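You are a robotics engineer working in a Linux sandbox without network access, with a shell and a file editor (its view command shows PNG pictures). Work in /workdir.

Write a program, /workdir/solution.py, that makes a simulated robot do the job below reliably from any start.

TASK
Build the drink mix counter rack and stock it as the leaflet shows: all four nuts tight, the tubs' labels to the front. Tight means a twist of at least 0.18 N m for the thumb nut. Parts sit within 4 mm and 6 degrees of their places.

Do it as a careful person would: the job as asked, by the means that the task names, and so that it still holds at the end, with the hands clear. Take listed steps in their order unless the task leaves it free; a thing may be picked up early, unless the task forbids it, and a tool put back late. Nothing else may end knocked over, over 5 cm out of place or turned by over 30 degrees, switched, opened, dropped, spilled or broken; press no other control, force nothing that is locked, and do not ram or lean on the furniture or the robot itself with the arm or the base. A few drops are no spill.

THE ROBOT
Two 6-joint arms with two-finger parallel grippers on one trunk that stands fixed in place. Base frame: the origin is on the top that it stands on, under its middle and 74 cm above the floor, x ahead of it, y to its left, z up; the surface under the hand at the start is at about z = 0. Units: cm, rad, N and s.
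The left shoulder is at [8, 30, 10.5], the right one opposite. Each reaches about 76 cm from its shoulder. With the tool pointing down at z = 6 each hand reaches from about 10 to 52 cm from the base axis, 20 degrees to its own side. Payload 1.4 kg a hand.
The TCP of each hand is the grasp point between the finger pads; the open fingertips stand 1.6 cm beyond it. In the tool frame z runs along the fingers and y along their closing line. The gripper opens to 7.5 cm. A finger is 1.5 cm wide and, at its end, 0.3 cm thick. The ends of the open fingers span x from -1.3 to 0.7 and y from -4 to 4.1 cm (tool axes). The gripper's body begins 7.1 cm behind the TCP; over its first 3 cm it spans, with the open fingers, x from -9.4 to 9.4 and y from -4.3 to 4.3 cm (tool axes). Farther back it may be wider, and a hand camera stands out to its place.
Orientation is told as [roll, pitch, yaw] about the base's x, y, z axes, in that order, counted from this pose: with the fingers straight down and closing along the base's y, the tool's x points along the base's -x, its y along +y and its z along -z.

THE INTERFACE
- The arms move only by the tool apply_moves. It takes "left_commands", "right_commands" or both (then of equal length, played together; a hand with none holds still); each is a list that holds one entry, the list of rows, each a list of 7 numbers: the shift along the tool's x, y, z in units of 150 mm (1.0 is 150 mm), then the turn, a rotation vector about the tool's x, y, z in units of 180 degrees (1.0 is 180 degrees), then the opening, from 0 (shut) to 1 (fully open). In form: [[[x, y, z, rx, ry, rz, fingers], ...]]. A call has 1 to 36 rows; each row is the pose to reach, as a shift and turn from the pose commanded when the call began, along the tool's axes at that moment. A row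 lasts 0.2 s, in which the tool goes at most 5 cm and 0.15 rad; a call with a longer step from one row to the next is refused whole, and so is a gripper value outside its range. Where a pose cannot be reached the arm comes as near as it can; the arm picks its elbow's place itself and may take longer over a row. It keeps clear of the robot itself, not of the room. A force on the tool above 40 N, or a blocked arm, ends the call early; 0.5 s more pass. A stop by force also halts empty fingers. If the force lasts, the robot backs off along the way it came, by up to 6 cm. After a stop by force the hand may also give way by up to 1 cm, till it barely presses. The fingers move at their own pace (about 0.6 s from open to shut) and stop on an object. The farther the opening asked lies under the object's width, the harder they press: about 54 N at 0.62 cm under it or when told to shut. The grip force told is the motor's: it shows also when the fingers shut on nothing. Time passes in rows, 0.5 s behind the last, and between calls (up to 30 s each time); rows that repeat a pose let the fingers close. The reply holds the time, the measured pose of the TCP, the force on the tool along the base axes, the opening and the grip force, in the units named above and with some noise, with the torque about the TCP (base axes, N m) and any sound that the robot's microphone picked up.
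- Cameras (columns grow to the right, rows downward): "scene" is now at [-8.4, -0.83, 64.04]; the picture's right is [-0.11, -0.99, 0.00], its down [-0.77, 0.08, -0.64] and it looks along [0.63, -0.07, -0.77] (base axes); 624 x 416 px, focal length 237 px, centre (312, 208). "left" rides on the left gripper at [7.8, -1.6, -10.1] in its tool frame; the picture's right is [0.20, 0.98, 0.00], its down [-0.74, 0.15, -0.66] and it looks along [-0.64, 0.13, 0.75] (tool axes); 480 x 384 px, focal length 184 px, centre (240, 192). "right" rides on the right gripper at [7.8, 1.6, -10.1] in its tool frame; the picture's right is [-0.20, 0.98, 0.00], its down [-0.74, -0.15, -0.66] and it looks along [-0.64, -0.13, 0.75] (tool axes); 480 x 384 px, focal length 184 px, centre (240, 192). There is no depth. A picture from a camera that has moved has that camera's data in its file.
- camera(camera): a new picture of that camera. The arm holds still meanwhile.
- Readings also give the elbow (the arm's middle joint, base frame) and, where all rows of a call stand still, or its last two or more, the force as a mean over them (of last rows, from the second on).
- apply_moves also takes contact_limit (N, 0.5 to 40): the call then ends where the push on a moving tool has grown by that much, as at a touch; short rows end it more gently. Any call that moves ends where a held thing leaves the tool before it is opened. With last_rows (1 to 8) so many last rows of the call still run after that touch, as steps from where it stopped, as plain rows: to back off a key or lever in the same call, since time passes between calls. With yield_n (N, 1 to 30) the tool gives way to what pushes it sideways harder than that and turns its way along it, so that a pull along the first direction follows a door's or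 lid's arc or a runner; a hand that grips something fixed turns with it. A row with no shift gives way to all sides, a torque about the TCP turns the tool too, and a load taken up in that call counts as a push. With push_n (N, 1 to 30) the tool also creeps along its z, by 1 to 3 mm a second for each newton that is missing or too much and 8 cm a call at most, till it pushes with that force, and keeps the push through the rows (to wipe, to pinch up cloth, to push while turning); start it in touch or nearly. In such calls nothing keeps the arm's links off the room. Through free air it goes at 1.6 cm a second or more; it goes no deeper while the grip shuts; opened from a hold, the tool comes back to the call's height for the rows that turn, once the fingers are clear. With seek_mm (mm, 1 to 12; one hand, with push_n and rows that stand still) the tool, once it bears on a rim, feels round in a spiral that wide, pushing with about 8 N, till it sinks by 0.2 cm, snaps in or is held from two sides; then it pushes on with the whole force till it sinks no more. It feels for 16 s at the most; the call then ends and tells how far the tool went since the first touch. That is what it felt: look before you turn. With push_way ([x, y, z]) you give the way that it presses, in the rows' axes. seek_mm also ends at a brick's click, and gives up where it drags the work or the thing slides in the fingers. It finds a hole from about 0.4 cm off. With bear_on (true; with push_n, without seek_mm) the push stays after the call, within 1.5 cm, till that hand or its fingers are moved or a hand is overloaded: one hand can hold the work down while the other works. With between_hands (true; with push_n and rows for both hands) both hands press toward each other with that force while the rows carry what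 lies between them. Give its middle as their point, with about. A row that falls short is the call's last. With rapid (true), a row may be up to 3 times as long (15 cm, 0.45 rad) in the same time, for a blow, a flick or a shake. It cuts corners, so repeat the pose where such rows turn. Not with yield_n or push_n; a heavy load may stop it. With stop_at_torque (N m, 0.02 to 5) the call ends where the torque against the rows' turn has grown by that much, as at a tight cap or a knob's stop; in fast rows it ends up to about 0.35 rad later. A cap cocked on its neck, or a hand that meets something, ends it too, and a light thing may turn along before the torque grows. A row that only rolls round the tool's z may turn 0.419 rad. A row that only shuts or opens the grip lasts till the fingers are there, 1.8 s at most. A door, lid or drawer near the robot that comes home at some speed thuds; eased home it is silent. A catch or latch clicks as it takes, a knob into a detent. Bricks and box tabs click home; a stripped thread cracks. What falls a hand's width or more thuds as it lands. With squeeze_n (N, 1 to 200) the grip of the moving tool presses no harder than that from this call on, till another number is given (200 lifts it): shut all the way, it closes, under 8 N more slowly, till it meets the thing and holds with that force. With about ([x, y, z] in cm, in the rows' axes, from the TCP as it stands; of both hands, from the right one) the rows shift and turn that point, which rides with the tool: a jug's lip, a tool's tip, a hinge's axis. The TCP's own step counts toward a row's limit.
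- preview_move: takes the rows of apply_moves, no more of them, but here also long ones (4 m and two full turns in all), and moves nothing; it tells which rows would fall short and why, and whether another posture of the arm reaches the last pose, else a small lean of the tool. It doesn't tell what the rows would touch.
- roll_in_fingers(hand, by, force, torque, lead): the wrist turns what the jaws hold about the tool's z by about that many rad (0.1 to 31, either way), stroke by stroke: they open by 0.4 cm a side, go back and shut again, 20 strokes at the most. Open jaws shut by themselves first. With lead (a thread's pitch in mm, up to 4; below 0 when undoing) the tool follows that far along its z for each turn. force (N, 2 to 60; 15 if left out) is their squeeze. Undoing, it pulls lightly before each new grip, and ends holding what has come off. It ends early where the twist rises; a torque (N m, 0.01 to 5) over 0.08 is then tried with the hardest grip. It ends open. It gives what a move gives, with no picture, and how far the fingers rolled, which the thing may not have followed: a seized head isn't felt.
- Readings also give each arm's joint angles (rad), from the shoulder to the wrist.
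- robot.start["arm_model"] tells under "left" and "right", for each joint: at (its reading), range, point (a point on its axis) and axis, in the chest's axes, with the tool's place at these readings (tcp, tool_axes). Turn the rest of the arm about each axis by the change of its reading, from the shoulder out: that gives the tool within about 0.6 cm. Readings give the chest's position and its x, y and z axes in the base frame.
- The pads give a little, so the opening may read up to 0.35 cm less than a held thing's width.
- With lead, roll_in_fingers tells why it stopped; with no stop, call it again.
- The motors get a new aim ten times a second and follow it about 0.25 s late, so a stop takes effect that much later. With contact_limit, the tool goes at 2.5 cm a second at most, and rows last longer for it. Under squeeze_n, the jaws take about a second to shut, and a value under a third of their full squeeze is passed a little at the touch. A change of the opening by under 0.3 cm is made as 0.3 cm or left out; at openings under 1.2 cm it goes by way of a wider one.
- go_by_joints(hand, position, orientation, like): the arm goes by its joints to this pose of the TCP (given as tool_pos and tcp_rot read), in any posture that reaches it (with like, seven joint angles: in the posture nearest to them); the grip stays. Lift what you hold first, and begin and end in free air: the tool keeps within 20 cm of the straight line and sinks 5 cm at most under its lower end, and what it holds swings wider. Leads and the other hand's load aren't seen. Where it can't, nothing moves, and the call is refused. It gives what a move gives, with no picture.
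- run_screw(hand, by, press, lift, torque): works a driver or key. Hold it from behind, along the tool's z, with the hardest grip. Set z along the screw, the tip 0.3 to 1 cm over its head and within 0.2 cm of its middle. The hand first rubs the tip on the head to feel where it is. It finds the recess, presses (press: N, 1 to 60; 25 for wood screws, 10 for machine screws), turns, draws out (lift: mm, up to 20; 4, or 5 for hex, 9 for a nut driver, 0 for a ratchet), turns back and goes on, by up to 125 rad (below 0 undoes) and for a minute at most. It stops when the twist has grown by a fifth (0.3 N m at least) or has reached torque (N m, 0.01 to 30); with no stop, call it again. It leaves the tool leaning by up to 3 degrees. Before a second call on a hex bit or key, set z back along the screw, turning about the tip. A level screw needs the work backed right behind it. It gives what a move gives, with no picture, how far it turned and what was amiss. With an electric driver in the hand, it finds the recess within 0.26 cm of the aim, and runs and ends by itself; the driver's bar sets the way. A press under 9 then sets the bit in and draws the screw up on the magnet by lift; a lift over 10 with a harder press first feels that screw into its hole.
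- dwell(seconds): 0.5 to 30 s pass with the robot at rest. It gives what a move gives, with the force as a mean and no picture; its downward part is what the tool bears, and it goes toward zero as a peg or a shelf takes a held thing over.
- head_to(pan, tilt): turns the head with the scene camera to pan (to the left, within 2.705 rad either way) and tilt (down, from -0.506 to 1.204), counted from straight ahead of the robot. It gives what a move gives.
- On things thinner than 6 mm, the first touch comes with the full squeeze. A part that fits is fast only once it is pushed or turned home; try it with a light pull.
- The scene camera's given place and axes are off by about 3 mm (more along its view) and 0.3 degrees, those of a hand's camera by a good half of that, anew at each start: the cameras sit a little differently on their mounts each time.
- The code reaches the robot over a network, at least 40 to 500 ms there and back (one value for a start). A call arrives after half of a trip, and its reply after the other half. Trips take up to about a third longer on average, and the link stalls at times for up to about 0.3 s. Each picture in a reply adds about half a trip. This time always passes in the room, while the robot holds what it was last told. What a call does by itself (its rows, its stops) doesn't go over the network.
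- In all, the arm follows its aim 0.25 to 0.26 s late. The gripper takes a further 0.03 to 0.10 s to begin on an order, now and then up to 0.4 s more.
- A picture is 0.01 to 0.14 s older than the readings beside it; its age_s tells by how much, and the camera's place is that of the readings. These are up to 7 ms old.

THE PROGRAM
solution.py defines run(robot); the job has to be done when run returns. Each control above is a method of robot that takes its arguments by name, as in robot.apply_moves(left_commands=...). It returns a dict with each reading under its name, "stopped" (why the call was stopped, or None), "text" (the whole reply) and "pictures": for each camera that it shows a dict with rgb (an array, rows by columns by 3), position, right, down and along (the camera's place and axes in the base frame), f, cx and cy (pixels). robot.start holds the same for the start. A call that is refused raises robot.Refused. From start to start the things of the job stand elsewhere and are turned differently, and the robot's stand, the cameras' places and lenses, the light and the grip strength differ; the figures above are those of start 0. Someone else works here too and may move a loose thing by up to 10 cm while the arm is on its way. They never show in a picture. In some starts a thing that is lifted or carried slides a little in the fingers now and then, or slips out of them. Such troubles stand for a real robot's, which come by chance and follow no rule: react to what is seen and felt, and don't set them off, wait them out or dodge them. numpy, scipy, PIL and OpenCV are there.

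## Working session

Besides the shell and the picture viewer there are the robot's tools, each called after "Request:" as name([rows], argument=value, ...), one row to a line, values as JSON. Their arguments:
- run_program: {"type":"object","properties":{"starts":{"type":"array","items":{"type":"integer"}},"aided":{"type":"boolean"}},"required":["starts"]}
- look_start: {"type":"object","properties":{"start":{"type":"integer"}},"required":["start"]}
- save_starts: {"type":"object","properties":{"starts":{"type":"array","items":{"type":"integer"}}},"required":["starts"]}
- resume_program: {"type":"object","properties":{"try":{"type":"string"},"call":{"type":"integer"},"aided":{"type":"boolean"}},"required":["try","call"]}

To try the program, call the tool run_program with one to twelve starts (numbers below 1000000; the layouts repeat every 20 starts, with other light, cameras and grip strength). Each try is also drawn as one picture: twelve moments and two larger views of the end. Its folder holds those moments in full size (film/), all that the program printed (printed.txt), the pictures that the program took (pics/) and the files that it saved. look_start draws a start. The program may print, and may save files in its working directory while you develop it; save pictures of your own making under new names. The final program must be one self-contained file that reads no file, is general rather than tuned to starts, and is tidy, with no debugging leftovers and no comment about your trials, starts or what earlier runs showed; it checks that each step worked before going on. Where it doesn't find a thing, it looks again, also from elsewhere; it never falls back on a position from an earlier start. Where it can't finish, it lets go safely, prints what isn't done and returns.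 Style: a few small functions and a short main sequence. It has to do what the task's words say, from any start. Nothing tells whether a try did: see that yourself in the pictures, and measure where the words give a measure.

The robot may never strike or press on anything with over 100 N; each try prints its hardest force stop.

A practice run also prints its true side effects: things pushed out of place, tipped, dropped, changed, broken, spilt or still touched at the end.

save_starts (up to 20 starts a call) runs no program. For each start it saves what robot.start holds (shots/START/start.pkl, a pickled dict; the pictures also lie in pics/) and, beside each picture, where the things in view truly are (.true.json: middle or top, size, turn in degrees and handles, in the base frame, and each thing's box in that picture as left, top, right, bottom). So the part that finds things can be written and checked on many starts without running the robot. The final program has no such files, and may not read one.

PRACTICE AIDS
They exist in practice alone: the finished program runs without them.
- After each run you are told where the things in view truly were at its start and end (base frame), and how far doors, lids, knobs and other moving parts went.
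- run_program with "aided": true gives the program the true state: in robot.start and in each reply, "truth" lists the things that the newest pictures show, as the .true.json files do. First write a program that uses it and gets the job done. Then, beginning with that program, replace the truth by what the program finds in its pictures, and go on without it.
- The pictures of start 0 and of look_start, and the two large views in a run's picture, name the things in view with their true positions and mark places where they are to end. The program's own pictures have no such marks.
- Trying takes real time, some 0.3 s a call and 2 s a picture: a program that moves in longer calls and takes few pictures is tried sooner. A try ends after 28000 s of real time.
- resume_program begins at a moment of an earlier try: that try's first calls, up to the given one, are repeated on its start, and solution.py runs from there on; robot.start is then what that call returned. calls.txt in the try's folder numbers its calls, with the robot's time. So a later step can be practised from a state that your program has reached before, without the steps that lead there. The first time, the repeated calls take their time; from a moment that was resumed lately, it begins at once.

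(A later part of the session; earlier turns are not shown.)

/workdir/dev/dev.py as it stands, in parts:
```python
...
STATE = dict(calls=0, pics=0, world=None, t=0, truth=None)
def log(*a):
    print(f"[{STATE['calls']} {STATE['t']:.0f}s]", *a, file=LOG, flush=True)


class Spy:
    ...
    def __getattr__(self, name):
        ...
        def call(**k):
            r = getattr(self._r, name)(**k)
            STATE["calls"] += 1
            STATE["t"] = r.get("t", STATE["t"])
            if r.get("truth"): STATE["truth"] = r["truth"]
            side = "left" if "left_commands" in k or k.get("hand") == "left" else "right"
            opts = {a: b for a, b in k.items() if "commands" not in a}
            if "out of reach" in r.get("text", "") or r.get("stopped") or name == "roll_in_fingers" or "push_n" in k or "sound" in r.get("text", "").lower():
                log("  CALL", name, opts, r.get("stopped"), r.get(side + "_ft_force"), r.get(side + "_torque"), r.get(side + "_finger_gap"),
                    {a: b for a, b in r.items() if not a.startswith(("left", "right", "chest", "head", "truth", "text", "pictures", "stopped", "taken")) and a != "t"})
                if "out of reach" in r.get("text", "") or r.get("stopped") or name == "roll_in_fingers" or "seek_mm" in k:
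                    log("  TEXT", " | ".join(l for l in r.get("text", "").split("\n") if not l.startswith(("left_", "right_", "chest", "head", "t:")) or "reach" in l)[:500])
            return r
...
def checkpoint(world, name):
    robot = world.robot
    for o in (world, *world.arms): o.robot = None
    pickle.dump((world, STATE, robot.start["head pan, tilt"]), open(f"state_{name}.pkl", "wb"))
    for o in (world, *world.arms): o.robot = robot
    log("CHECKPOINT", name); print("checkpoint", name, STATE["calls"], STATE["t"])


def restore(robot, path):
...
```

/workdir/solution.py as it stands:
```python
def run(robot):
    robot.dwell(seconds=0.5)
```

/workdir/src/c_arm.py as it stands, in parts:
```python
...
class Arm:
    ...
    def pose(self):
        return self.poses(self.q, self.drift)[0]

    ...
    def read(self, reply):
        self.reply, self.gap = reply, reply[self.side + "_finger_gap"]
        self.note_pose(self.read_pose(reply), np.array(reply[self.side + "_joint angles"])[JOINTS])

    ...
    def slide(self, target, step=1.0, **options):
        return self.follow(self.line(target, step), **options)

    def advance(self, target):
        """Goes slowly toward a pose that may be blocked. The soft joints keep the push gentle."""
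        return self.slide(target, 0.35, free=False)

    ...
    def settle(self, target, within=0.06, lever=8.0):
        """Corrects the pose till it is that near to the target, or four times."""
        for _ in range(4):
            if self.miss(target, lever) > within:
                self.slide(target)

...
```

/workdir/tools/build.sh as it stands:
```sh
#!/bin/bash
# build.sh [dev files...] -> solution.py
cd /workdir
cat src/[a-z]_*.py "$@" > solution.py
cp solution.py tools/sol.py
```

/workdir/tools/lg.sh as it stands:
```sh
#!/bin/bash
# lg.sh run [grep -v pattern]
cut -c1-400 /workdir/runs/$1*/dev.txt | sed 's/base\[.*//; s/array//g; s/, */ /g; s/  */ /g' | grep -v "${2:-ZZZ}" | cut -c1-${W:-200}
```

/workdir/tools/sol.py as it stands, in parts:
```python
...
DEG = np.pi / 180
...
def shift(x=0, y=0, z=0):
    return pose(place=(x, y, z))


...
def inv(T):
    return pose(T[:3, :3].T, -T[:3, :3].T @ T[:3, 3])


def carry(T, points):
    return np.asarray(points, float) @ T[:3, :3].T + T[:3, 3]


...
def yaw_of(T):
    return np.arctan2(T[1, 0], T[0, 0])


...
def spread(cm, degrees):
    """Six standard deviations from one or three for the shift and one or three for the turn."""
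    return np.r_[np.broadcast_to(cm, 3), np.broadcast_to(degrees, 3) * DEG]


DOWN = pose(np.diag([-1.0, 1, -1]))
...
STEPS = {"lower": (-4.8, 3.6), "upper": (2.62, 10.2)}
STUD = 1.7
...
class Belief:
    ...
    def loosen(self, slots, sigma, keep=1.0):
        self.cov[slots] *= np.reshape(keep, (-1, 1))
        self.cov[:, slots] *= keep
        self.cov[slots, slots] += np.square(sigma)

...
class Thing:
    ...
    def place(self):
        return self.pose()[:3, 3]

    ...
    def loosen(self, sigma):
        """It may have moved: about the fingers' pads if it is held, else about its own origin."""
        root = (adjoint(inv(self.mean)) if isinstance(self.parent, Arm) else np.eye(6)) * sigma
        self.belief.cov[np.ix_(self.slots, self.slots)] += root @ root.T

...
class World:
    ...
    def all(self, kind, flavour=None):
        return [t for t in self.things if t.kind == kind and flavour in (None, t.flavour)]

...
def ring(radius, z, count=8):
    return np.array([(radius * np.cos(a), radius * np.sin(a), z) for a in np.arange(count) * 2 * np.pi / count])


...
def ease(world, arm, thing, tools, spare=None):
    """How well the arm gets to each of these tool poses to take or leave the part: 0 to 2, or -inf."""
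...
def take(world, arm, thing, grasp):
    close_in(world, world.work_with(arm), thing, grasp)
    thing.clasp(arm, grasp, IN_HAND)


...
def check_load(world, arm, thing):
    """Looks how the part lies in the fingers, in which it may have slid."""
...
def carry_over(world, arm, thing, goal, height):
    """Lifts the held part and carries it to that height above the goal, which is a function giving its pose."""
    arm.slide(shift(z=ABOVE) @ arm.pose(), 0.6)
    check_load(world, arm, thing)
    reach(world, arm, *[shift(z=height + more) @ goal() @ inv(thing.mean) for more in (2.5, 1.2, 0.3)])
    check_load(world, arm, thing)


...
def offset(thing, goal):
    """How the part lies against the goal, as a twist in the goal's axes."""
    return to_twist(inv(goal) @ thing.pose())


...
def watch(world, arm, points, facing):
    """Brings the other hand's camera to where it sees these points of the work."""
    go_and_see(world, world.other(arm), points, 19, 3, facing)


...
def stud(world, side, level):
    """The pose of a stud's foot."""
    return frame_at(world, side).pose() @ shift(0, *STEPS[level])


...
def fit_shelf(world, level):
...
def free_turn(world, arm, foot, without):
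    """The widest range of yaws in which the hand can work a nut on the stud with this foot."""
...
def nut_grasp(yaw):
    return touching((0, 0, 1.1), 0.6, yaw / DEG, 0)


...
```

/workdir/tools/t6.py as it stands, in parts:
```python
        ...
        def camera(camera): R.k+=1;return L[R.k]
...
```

Request:
resume_program(try="028_start100", call=301, aided=true)

```text
start 100: the program ran to its end; ended at 579 s after 1 calls; force stops 0; side effects: none; picture: runs/031_start100/film.png
truly, at the start (base frame, cm): counter rack base middle [30.5, -19.2, 1.3], turned -87.0 degrees; side frame middle [42.7, 11.4, 10.7], turned -98.0 degrees; side frame middle [42.0, 6.2, 10.7], turned -98.0 degrees; header sign middle [43.4, 16.5, 4.6], turned -8.0 degrees; small shelf middle [33.6, -38.0, 0.9], turned 0.0 degrees; orange drink mix tub middle [45.5, -4.6, 3.1], turned -54.0 degrees; orange drink mix tub middle [49.0, -29.0, 3.1], turned -50.0 degrees; orange drink mix tub middle [50.5, -36.5, 3.1], turned -105.0 degrees; small shelf middle [31.1, -46.7, 0.9], turned 4.0 degrees; lemon drink mix tub middle [48.9, -13.2, 3.1], turned -133.0 degrees; lemon drink mix tub middle [49.7, -20.4, 3.1], turned -77.0 degrees; lemon drink mix tub middle [49.5, -49.1, 3.1], turned 76.0 degrees; thumb nut middle [17.5, 16.0, 0.8], turned -64.0 degrees; thumb nut middle [26.5, 8.9, 0.8], turned -77.0 degrees; thumb nut middle [18.0, 2.3, 0.8], turned -60.0 degrees; thumb nut middle [28.7, -2.2, 0.8], turned -77.0 degrees
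truly, at the end (base frame, cm): counter rack base middle [19.8, -1.9, 1.3], turned -92.0 degrees; side frame middle [20.4, 9.1, 10.7], turned -92.0 degrees; side frame middle [19.8, -12.5, 10.7], turned -92.0 degrees; header sign middle [43.4, 16.5, 4.6], turned -8.0 degrees; small shelf middle [15.3, -1.6, 5.5], turned 89.0 degrees; orange drink mix tub middle [45.5, -4.6, 3.1], turned -54.0 degrees; orange drink mix tub middle [49.0, -29.0, 3.1], turned -50.0 degrees; orange drink mix tub middle [50.5, -36.5, 3.1], turned -105.0 degrees; small shelf middle [22.8, -1.6, 12.9], turned 88.0 degrees; lemon drink mix tub middle [48.9, -13.2, 3.1], turned -133.0 degrees; lemon drink mix tub middle [49.7, -20.4, 3.1], turned -77.0 degrees; thumb nut middle [17.5, 16.0, 0.8], turned -64.0 degrees; thumb nut middle [7.8, -47.9, 0.8], turned -78.0 degrees; frame holder middle [42.7, 11.4, 1.3], turned -98.0 degrees; purple spray bottle middle [21.4, 48.2, 5.9], turned -94.0 degrees; orange spray bottle middle [13.9, 48.2, 5.9], turned -86.0 degrees
```

```bash
cd /workdir
cat > dev/x5.py <<'EOF'
def run(robot):
    w = restore(robot, '/workdir/runs/021_start100/state_frame-1.pkl')
    for f in w.all("frame"): f.loosen(f.play)
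    try:
        for level in STEPS:
            fit_shelf(w, level)
        side, level, arm = 1, "upper", w.right
        low, high = free_turn(w, arm, stud(w, side, level)[:3, 3], [])
        options = [(nut_grasp(a * DEG), 0) for a in range(0, 360, 15)]
        nut = max(w.all("nut"), key=lambda t: ease(w, arm, t, t.pose() @ np.array([o[0] for o in options])).max() - t.place()[1] / 20)
        grasp = max(options, key=lambda o: ease(w, arm, nut, nut.pose() @ o[0])[0])[0]
        take(w, arm, nut, grasp)
        yaw = high - 0.15
        def way(h): return shift(*stud(w, side, level)[:3, 3]) @ shift(z=STUD + h) @ nut_grasp(yaw) @ inv(grasp)
        carry_over(w, arm, nut, lambda: way(0), 0)
        watch(w, arm, carry(way(0), ring(1.4, 0)), np.array([-0.5, 0.5, 0]))
        arm.slide(way(0.6) @ inv(nut.mean)); check_load(w, arm, nut)
        arm.settle(way(0.35) @ inv(nut.mean), 0.1); log("hover", offset(nut, way(0)) / spread(1, 1))
        arm.advance(way(-0.8) @ inv(nut.mean)); check_load(w, arm, nut); log("down", offset(nut, way(0)) / spread(1, 1))
        def state(r):
            arm.read(r); arm.lead = np.zeros(6)
            T = arm.pose()
            log("tool", T[:3, 3] - way(0)[:3, 3], "yaw", (yaw_of(T @ DOWN) - yaw) / DEG, "gap", arm.gap)
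            w.robot.camera(camera="left"); log([(e["centre"], e["yaw"], e["tilt"]) for e in STATE["truth"] if "nut" in e["name"] and e["centre"][2] > 3])
        state(w.robot.apply_moves(right_commands=[[[0] * 7]], push_n=5, seek_mm=3))
        for by in (1.0, 1.0, 2.0, 6.3, 12.6, 31, 31):
            state(w.robot.roll_in_fingers(hand="right", by=by, lead=1.0, torque=0.25))
    except Exception:
        traceback.print_exc(file=sys.stdout, limit=-3); checkpoint(w, 'fail')
EOF
python - <<'EOF'
p='/workdir/dev/dev.py'; s=open(p).read()
s=s.replace('''"head", "t:")) or "reach" in l)[:500])''','''"head", "t:", "right joints", "left joints", "stops so")) or "reach" in l)[:700])''')
open(p,'w').write(s)
EOF
tools/build.sh dev/dev.py dev/x5.py
```

```text
(no output)
```

Request:
resume_program(try="021_start100", call=210, aided=true)

```text
start 100: the program ran to its end; ended at 811 s after 141 calls; force stops 0; side effects: none; picture: runs/032_start100/film.png
truly, at the start (base frame, cm): counter rack base middle [30.5, -19.2, 1.3], turned -87.0 degrees; side frame middle [42.7, 11.4, 10.7], turned -98.0 degrees; side frame middle [42.0, 6.2, 10.7], turned -98.0 degrees; header sign middle [43.4, 16.5, 4.6], turned -8.0 degrees; small shelf middle [33.6, -38.0, 0.9], turned 0.0 degrees; orange drink mix tub middle [45.5, -4.6, 3.1], turned -54.0 degrees; orange drink mix tub middle [49.0, -29.0, 3.1], turned -50.0 degrees; orange drink mix tub middle [50.5, -36.5, 3.1], turned -105.0 degrees; small shelf middle [31.1, -46.7, 0.9], turned 4.0 degrees; lemon drink mix tub middle [48.9, -13.2, 3.1], turned -133.0 degrees; lemon drink mix tub middle [49.7, -20.4, 3.1], turned -77.0 degrees; lemon drink mix tub middle [49.5, -49.1, 3.1], turned 76.0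 degrees; thumb nut middle [17.5, 16.0, 0.8], turned -64.0 degrees; thumb nut middle [26.5, 8.9, 0.8], turned -77.0 degrees; thumb nut middle [18.0, 2.3, 0.8], turned -60.0 degrees; thumb nut middle [28.7, -2.2, 0.8], turned -77.0 degrees
truly, at the end (base frame, cm): counter rack base middle [19.8, -1.9, 1.3], turned -92.0 degrees; side frame middle [20.4, 8.9, 10.7], turned -92.0 degrees; side frame middle [19.8, -12.5, 10.7], turned -92.0 degrees; header sign middle [43.4, 16.5, 4.6], turned -8.0 degrees; small shelf middle [15.4, -1.7, 5.5], turned 89.0 degrees; orange drink mix tub middle [45.5, -4.6, 3.1], turned -54.0 degrees; orange drink mix tub middle [49.0, -29.0, 3.1], turned -50.0 degrees; orange drink mix tub middle [50.7, -36.4, 3.1], turned -106.0 degrees; small shelf middle [22.8, -1.9, 12.1], turned 89.0 degrees; lemon drink mix tub middle [48.9, -13.2, 3.1], turned -133.0 degrees; lemon drink mix tub middle [49.7, -20.4, 3.1], turned -77.0 degrees; lemon drink mix tub middle [49.5, -49.1, 3.1], turned 76.0 degrees; thumb nut middle [17.5, 16.0, 0.8], turned -64.0 degrees; thumb nut middle [13.7, -43.9, 0.8], turned -65.0 degrees; thumb nut middle [22.4, -12.6, 12.9], turned 62.0 degrees; frame holder middle [42.7, 11.4, 1.3], turned -98.0 degrees
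```

```bash
cd /workdir && W=400 tools/lg.sh 032 " o[0-9]" | tail -56
```

```text
[238 510s] enter right shelf@[15.22 -1.65 6.23]
[245 517s] hover [-0.14 0.02 0.28] [ 0.03 0.11 0.07 0.16 -1.14 0.18]
[248 518s] down [ 0.14 0. -0.86] [-0.03 -0.12 -0.5 0.18 1.95 -0.15]
[251 522s] in [ 0.12 -0.07 0.02 0.38 -0.23 -0.24]
[251 522s] let_go right shelf@[15.27 -1.57 4.65] base@[19.69 -1.78 0.02]
[254 526s] end [ 0. -0.04 -0.01 0.22 -0.05 -0.15] True
[254 526s] plan 3.1201591323901923 right 1.0 9.999999999999975
[256 541s] close_in right shelf@[ 31.31 -46.58 -0.07]
[266 560s] carry_over right shelf@[ 31.31 -46.58 -0.07] 0
[273 588s] enter right shelf@[22.39 -2.15 15.8 ]
[278 592s] hover [ 0.01 -0.07 0.41] [-0.04 -0.01 0.4 0.07 0.05 -0. ]
[281 594s] down [ 0.13 -0.11 -0.05] [-0.11 -0.25 -0.03 -0.94 -0.07 -0.58]
[286 600s] hover [0.03 0.04 0.38] [ 0.06 -0.03 0.34 -0.02 0.16 0.02]
[289 601s] down [ 0. 0.02 -0.88] [-0.03 -0.02 -0.87 -0.3 -0.04 -0.08]
[289 601s] enter right shelf@[22.67 -1.87 12.65]
[294 606s] hover [-0.09 0.03 0.35] [ 0.04 0.07 0.15 0.33 -1.08 0.13]
[297 608s] down [ 0.15 0.08 -0.81] [ 0.06 -0.08 -0.44 0.32 1.98 -0.34]
[300 610s] in [-0.01 -0.12 0.13 -0.14 -0.46 -0.21]
[300 610s] let_go right shelf@[22.78 -1.9 11.35] base@[19.69 -1.79 0.03]
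[303 615s] end [-0.02 -0.12 0.01 0.06 -0.05 0.03] True
[305 626s] close_in right nut@[ 7.94 -48.03 -0. ]
[318 648s] carry_over right nut@[ 7.95 -48.04 -0.01] 0
[332 687s] hover [-0.09 0.02 0.32 0.12 0.23 -0.08]
[335 688s] down [ 0.02 -0.1 -0.76 -0.3 0.36 0.27]
[336 707s] CALL apply_moves {'push_n': 5 'seek_mm': 3} None [-3.9 -2.4 5.6] [-0.05 -0.18 0.0] 2.32 {'the right tool went since the first touch': [-0.05 0.14 -0.02]}
[336 707s] TEXT the right tool went since the first touch: [-0.05 0.14 -0.02]
[336 707s] tool [-0.04 0.13 1.22] yaw -0.2517494492560504 gap 2.32
[337 707s] [([22.4 -12.5 12.9] 136.0 0)]
[338 714s] CALL roll_in_fingers {'hand': 'right' 'by': 1.0 'lead': 1.0 'torque': 0.25} None [-0.1 0.1 1.5] [-0.05 0.0 0.01] 3.76 {'fingers rolled': 0.995 'strokes': 1}
[338 714s] TEXT fingers rolled: 0.995 | strokes: 1
[338 714s] tool [-0.25 0.63 0.78] yaw -56.88415870695249 gap 3.76
[339 714s] [([22.4 -12.6 12.9] 80.0 0)]
[340 754s] CALL roll_in_fingers {'hand': 'right' 'by': 1.0 'lead': 1.0 'torque': 0.25} the force on the tool changed by as much as was asked; the commanded pose is now the measured one [0.4 0.8 -0.7] [-0.25 -0.11 0.34] 7.13 {'fingers rolled': 0.314 'strokes': 1}
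[340 754s] TEXT stopped: the force on the tool changed by as much as was asked; the commanded pose is now the measured one | fingers rolled: 0.314 | strokes: 1
[340 754s] tool [ 4.78 -1.32 3.26] yaw -92.39289790116977 gap 7.13
[341 754s] [([26.8 -13.3 14.4] 61.0 22)]
[342 795s] CALL roll_in_fingers {'hand': 'right' 'by': 2.0 'lead': 1.0 'torque': 0.25} the force on the tool changed by as much as was asked; the commanded pose is now the measured one [-1.2 1.3 -0.7] [-0.07 -0.05 0.01] 7.49 {'fingers rolled': 0.175 'strokes': 1}
[342 795s] TEXT stopped: the force on the tool changed by as much as was asked; the commanded pose is now the measured one | fingers rolled: 0.175 | strokes: 1
[342 795s] tool [0.6 4.66 4.09] yaw -159.47350320529873 gap 7.49
[343 795s] [([22.4 -13.4 12.9] 62.0 4)]
[344 803s] CALL roll_in_fingers {'hand': 'right' 'by': 6.3 'lead': 1.0 'torque': 0.25} the jaws are shut and hold nothing [-1.0 0.0 -0.1] [0.03 -0.04 0.0] 0.0 {'fingers rolled': 0.0 'strokes': 0}
[344 803s] TEXT fingers rolled: 0.0 | strokes: 0 | stopped: the jaws are shut and hold nothing
[344 803s] tool [0.42 4.36 4.04] yaw -159.60327570869458 gap 0.0
[345 803s] [([22.4 -12.6 12.9] 62.0 0)]
[346 805s] CALL roll_in_fingers {'hand': 'right' 'by': 12.6 'lead': 1.0 'torque': 0.25} the jaws are shut and hold nothing [-0.5 -0.4 -1.1] [0.02 0.0 -0.02] 0.0 {'fingers rolled': 0.0 'strokes': 0}
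[346 805s] TEXT fingers rolled: 0.0 | strokes: 0 | stopped: the jaws are shut and hold nothing
[346 805s] tool [0.42 4.36 4.04] yaw -159.60327570869458 gap 0.0
[347 805s] [([22.4 -12.6 12.9] 62.0 0)]
[348 808s] CALL roll_in_fingers {'hand': 'right' 'by': 31 'lead': 1.0 'torque': 0.25} the jaws are shut and hold nothing [-0.5 -0.1 -0.2] [0.0 -0.01 0.02] 0.0 {'fingers rolled': 0.0 'strokes': 0}
[348 808s] TEXT fingers rolled: 0.0 | strokes: 0 | stopped: the jaws are shut and hold nothing
[348 808s] tool [0.42 4.36 4.03] yaw -159.58696388911815 gap 0.0
[349 808s] [([22.4 -12.6 12.9] 62.0 0)]
[350 811s] CALL roll_in_fingers {'hand': 'right' 'by': 31 'lead': 1.0 'torque': 0.25} the jaws are shut and hold nothing [-1.0 -0.9 -0.1] [0.01 0.0 -0.02] 0.0 {'fingers rolled': 0.0 'strokes': 0}
[350 811s] TEXT fingers rolled: 0.0 | strokes: 0 | stopped: the jaws are shut and hold nothing
[350 811s] tool [0.42 4.36 4.03] yaw -159.5868915697329 gap 0.0
[351 811s] [([22.4 -12.6 12.9] 62.0 0)]
```

```bash
cd /workdir && wc -l src/*.py dev/*.py tools/* && cat src/a_shapes.py
```

```text
   213 src/a_shapes.py
   357 src/b_belief.py
   326 src/c_arm.py
   181 src/d_world.py
   142 src/e_find.py
   272 src/f_handle.py
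   168 src/g_steps.py
   137 src/h_build.py
   146 dev/dev.py
    15 dev/x1.py
     7 dev/x2.py
    12 dev/x3.py
    14 dev/x4.py
    29 dev/x5.py
    16 dev/x6.py
    23 dev/x7.py
    15 dev/x8.py
    18 tools/b1.py
    44 tools/b2.py
    14 tools/b3.py
    17 tools/b4.py
    39 tools/b5.py
    19 tools/b6.py
    12 tools/b7.py
     5 tools/build.sh
    15 tools/e1.py
    16 tools/e2.py
    22 tools/e3.py
    24 tools/e4.py
    36 tools/explib.py
    36 tools/kin.py
    12 tools/layouts.py
     5 tools/ld.py
     3 tools/lg.sh
    26 tools/models0.py
    17 tools/mont.py
    18 tools/ortho.py
    56 tools/refit.py
    13 tools/showlog.py
  1971 tools/sol.py
    27 tools/t1.py
    15 tools/t10.py
     5 tools/t11.py
    15 tools/t12.py
     9 tools/t13.py
    58 tools/t14.py
    12 tools/t15.py
    12 tools/t16.py
    20 tools/t17.py
    28 tools/t2.py
    45 tools/t3.py
    33 tools/t4.py
    20 tools/t5.py
    19 tools/t6.py
    12 tools/t7.py
     5 tools/t8.py
    21 tools/t9.py
    14 tools/vis0.py
   137 tools/vis1.py
    19 tools/zoom.py
  5037 total
"""Builds the drink mix counter rack and stocks it.

Lengths are in cm and angles in rad; a pose is a 4 x 4 matrix, a twist is (shift, turn). One Kalman filter holds
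the calibration of arms and cameras and the poses of all parts; every picture updates it by the parts' edges.
"""
import itertools

import cv2
import numpy as np
from scipy.sparse.csgraph import dijkstra
from scipy.spatial import KDTree
from scipy.spatial.transform import Rotation

DEG = np.pi / 180
RANDOM = np.random.default_rng(0)
norm = np.linalg.norm


class Trouble(Exception):
    """A step did not work."""


# ---------------------------------------------------------------- poses

def pose(axes=np.eye(3), place=(0, 0, 0)):
    T = np.eye(4)
    T[:3, :3], T[:3, 3] = axes, place
    return T


def shift(x=0, y=0, z=0):
    return pose(place=(x, y, z))


def turn(x=0, y=0, z=0):
    return pose(Rotation.from_rotvec([x, y, z]).as_matrix())


def planar(x, y, yaw, z=0):
    return shift(x, y, z) @ turn(z=yaw)


def inv(T):
    return pose(T[:3, :3].T, -T[:3, :3].T @ T[:3, 3])


def carry(T, points):
    return np.asarray(points, float) @ T[:3, :3].T + T[:3, 3]


def from_twist(v):
    return shift(*v[:3]) @ turn(*v[3:])


def to_twist(T):
    return np.r_[T[:3, 3], Rotation.from_matrix(T[:3, :3]).as_rotvec()]


def between(A, B, part):
    return A @ from_twist(part * to_twist(inv(A) @ B))


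def cross_matrix(v):
    return np.cross(np.eye(3), v)


def adjoint(T):
    """Turns a twist in T's axes into one in the outer frame."""
    R = T[:3, :3]
    return np.block([[R, cross_matrix(T[:3, 3]) @ R], [np.zeros((3, 3)), R]])


def yaw_of(T):
    return np.arctan2(T[1, 0], T[0, 0])


def lean_of(T):
    return np.arccos(np.clip(T[2, 2], -1, 1))


def wrap(angle):
    return (angle + np.pi) % (2 * np.pi) - np.pi


def spread(cm, degrees):
    """Six standard deviations from one or three for the shift and one or three for the turn."""
    return np.r_[np.broadcast_to(cm, 3), np.broadcast_to(degrees, 3) * DEG]


DOWN = pose(np.diag([-1.0, 1, -1]))


def pointing(place, yaw, pitch=0.0, roll=0.0):
    """A tool pose: fingers down, the camera's side away from `yaw`, tips swung toward `yaw` by `pitch`."""
    return shift(*place) @ turn(z=yaw) @ turn(x=roll) @ turn(y=-pitch) @ DOWN


# ---------------------------------------------------------------- the parts' shapes

class Shape:
    """Boxes (x, y, z ranges), upright rounds (x, y, radius, bottom, top) and hole rims (x, y, radius, z)."""

    def __init__(self, boxes=(), rounds=(), rims=(), spacing=1.6):
        boxes = np.array(boxes, float).reshape(-1, 3, 2)
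        self.low, self.high = boxes.min(2), boxes.max(2)
        self.rounds, self.round = list(rounds), not len(boxes)
        circles = [*rims, *[(x, y, r, z) for x, y, r, *ends in rounds if r > 0.5 for z in ends]]
        pieces = [*self.box_edges(), *[piece for circle in circles for piece in self.circle_edges(*circle)]]
        self.middles, self.halves = np.array(pieces).transpose(1, 0, 2)
        self.points = self.filling(spacing)
        self.centre = (self.middles.min(0) + self.middles.max(0)) / 2
        self.radius = norm(self.middles - self.centre, axis=1).max() + 0.5

    def box_edges(self):
        """Short pieces (middle, half vector) of those box edges that are edges of the whole."""
        for low, high, axis in [(l, h, a) for l, h in zip(self.low, self.high) for a in range(3)]:
            along, u, v = np.roll(np.eye(3), -axis, 0)
            size = high - low
            count = max(1, round(size[axis]))
            half = along * size / count / 2
            around = np.array([[t * half + 0.02 * (i * u + j * v) for i in (-1, 1) for j in (-1, 1)]
                               for t in (-0.7, 0.7)])
            for i, j, k in itertools.product((0, 1), (0, 1), range(count)):
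                middle = low + size * (i * u + j * v) + half * (2 * k + 1)
                probes = (middle + around)[:, :, None]
                filled = ((probes > self.low) & (probes < self.high)).all(3).any(2).sum(1)
                if (filled % 2).all():
                    yield middle, half

    @staticmethod
    def circle_edges(x, y, r, z):
        count = 24 if r > 1 else 12
        for a in np.arange(count) * 2 * np.pi / count:
            yield (x + r * np.cos(a), y + r * np.sin(a), z), np.array([-np.sin(a), np.cos(a), 0]) * r * np.pi / count

    def edges(self, eye):
        """All edge pieces, with the rounds' outlines as they show from the eye."""
        middles, halves = [self.middles], [self.halves]
        for x, y, r, bottom, top in self.rounds:
            away = eye[:2] - (x, y)
            sides = np.arctan2(away[1], away[0]) + np.array([-1, 1]) * np.arccos(min(1, r / norm(away)))
            count = max(2, round(top - bottom + 1))
            heights = bottom + (np.arange(count) + 0.5) / count * (top - bottom)
            middles.append([(x + r * np.cos(a), y + r * np.sin(a), z) for a in sides for z in heights])
            halves.append([(0, 0, (top - bottom) / count / 2)] * (2 * count))
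        return np.concatenate(middles), np.concatenate(halves)

    def hides(self, eye, points, skin=0.015):
        """Which points the shape hides from the eye."""
        rays = points - eye
        rays[abs(rays) < 1e-9] = 1e-9
        a, b = (self.low + skin - eye) / rays[:, None], (self.high - skin - eye) / rays[:, None]
        enter, leave = np.minimum(a, b).max(2), np.maximum(a, b).min(2)
        hidden = ((enter < leave) & (enter < 1) & (leave > 0)).any(1)
        for x, y, r, bottom, top in self.rounds:
            start = eye[:2] - (x, y)
            square, mixed = (rays[:, :2] ** 2).sum(1), rays[:, :2] @ start
            root = np.sqrt(np.maximum(mixed ** 2 - square * (start @ start - (r - 2 * skin) ** 2), 0))
            a, b = (bottom + skin - eye[2]) / rays[:, 2], (top - skin - eye[2]) / rays[:, 2]
            enter = np.maximum((-mixed - root) / square, np.minimum(a, b))
            leave = np.minimum((-mixed + root) / square, np.maximum(a, b))
            hidden |= (enter < leave) & (enter < 1) & (leave > 0)
        return hidden

    def distance(self, points):
        """From each point to the shape; below zero inside."""
        gaps = [np.maximum(low - points, points - high) for low, high in zip(self.low, self.high)]
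        gaps += [np.c_[norm(points[:, :2] - (x, y), axis=1) - r, np.maximum(bottom - points[:, 2], points[:, 2] - top)]
                 for x, y, r, bottom, top in self.rounds]
        return np.min([norm(np.maximum(g, 0), axis=1) + np.minimum(g.max(1), 0) for g in gaps], axis=0)

    def filling(self, spacing):
        """Points that stand for the shape when it is moved among others."""
        grids = [itertools.product(*[np.linspace(a, b, int((b - a) / spacing) + 2) for a, b in zip(low, high)])
                 for low, high in zip(self.low, self.high)]
        points = np.array([*itertools.chain(*grids), *self.middles, *[(x, y, z) for x, y, _, _, z in self.rounds]])
        return points[np.unique(np.round(points / spacing * 1.3), axis=0, return_index=True)[1]]


# The rack's axes: x across it, y from the orange front edge to the back, z up. Origins lie in the bottom faces.
SPAN = 10.7
PLATE, CHANNEL_TOP, CHANNEL_Y = 1.0, 2.6, 0.28
STEPS = {"lower": (-4.8, 3.6), "upper": (2.62, 10.2)}
STUD = 1.7
SLOT_Y, SLOT_BOTTOM, POST_TOP = 7.62, 16.7, 19.4
SHELF_FLOOR, POCKET = 0.4, 5.35
NOTCH, SIGN_HEIGHT = 1.2, 7.2
NUT_HEIGHT, TUB_HEIGHT = 1.5, 6.2
BAR = (-0.59, 0.59)

SHAPES = {
    "base": Shape([[(-12.5, 12.5), (-9.25, 9.75), (0, PLATE)], [(-12.35, 12.35), (-9.75, -9.25), (0, PLATE)]]
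                  + [[(x + side * 0.77, x + side * 1.05), (-8.7, 9.25), (0.5, CHANNEL_TOP)]
                     for x in (-SPAN, SPAN) for side in (-1, 1)]
                  + [[(x - 1.05, x + 1.05), ends, (0.5, CHANNEL_TOP)]
                     for x in (-SPAN, SPAN) for ends in ((-8.7, -8.4), (8.95, 9.25))]),
    "frame": Shape([[BAR, (-8.5, 8.5), (0, 1.8)], [BAR, (-8.5, 1.12), (0, STEPS["lower"][1])],
                    [BAR, (-0.68, 1.12), (0, STEPS["upper"][1])], [BAR, (-0.68, 8.5), (8.42, STEPS["upper"][1])],
                    [BAR, (6.74, 8.5), (0, SLOT_BOTTOM)], [BAR, (6.74, SLOT_Y - 0.24), (0, POST_TOP)],
                    [BAR, (SLOT_Y + 0.24, 8.5), (0, POST_TOP)]],
                   rounds=[(0, y, 0.27, z, z + STUD) for y, z in STEPS.values()]),
    "shelf": Shape([[(-12.5, 12.5), (-2.8, 2.8), (0, SHELF_FLOOR)]]
                   + [[(-8.46, 8.46), (side * 2.45, side * 2.8), (0, 1.79)] for side in (-1, 1)]
                   + [[(x - 0.14, x + 0.14), (-2.7, 2.7), (0, 1.2)] for x in (-7.95, -2.74, 2.74, 7.95)],
                   rims=[(x, 0, 0.36, SHELF_FLOOR) for x in (-SPAN, SPAN)]),
    "sign": Shape([[(-12.5, 12.5), (-0.19, 0.19), (NOTCH, SIGN_HEIGHT)],
                   [(-9.92, 9.92), (-0.19, 0.19), (0, SIGN_HEIGHT)]]),
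    "nut": Shape(rounds=[(0, 0, 1.27, 0.51, NUT_HEIGHT), (0, 0, 0.69, 0, 0.51)], rims=[(0, 0, 0.28, NUT_HEIGHT)]),
    "tub": Shape(rounds=[(0, 0, 2.02, 0, 4.44), (0, 0, 2.13, 4.44, TUB_HEIGHT)]),
    "holder": Shape([[(-7.05, 7.05), (-9.5, 9.5), (0, 0.9)]]
                    + [[(x + side * gap, x + side * (gap + 0.58)), (-8.35, 8.35), (0, 2.58)]
                       for x, gap in ((-5.22, 0.4), (0, 0.8), (5.22, 0.8)) for side in (-1, 1)]),
}
```

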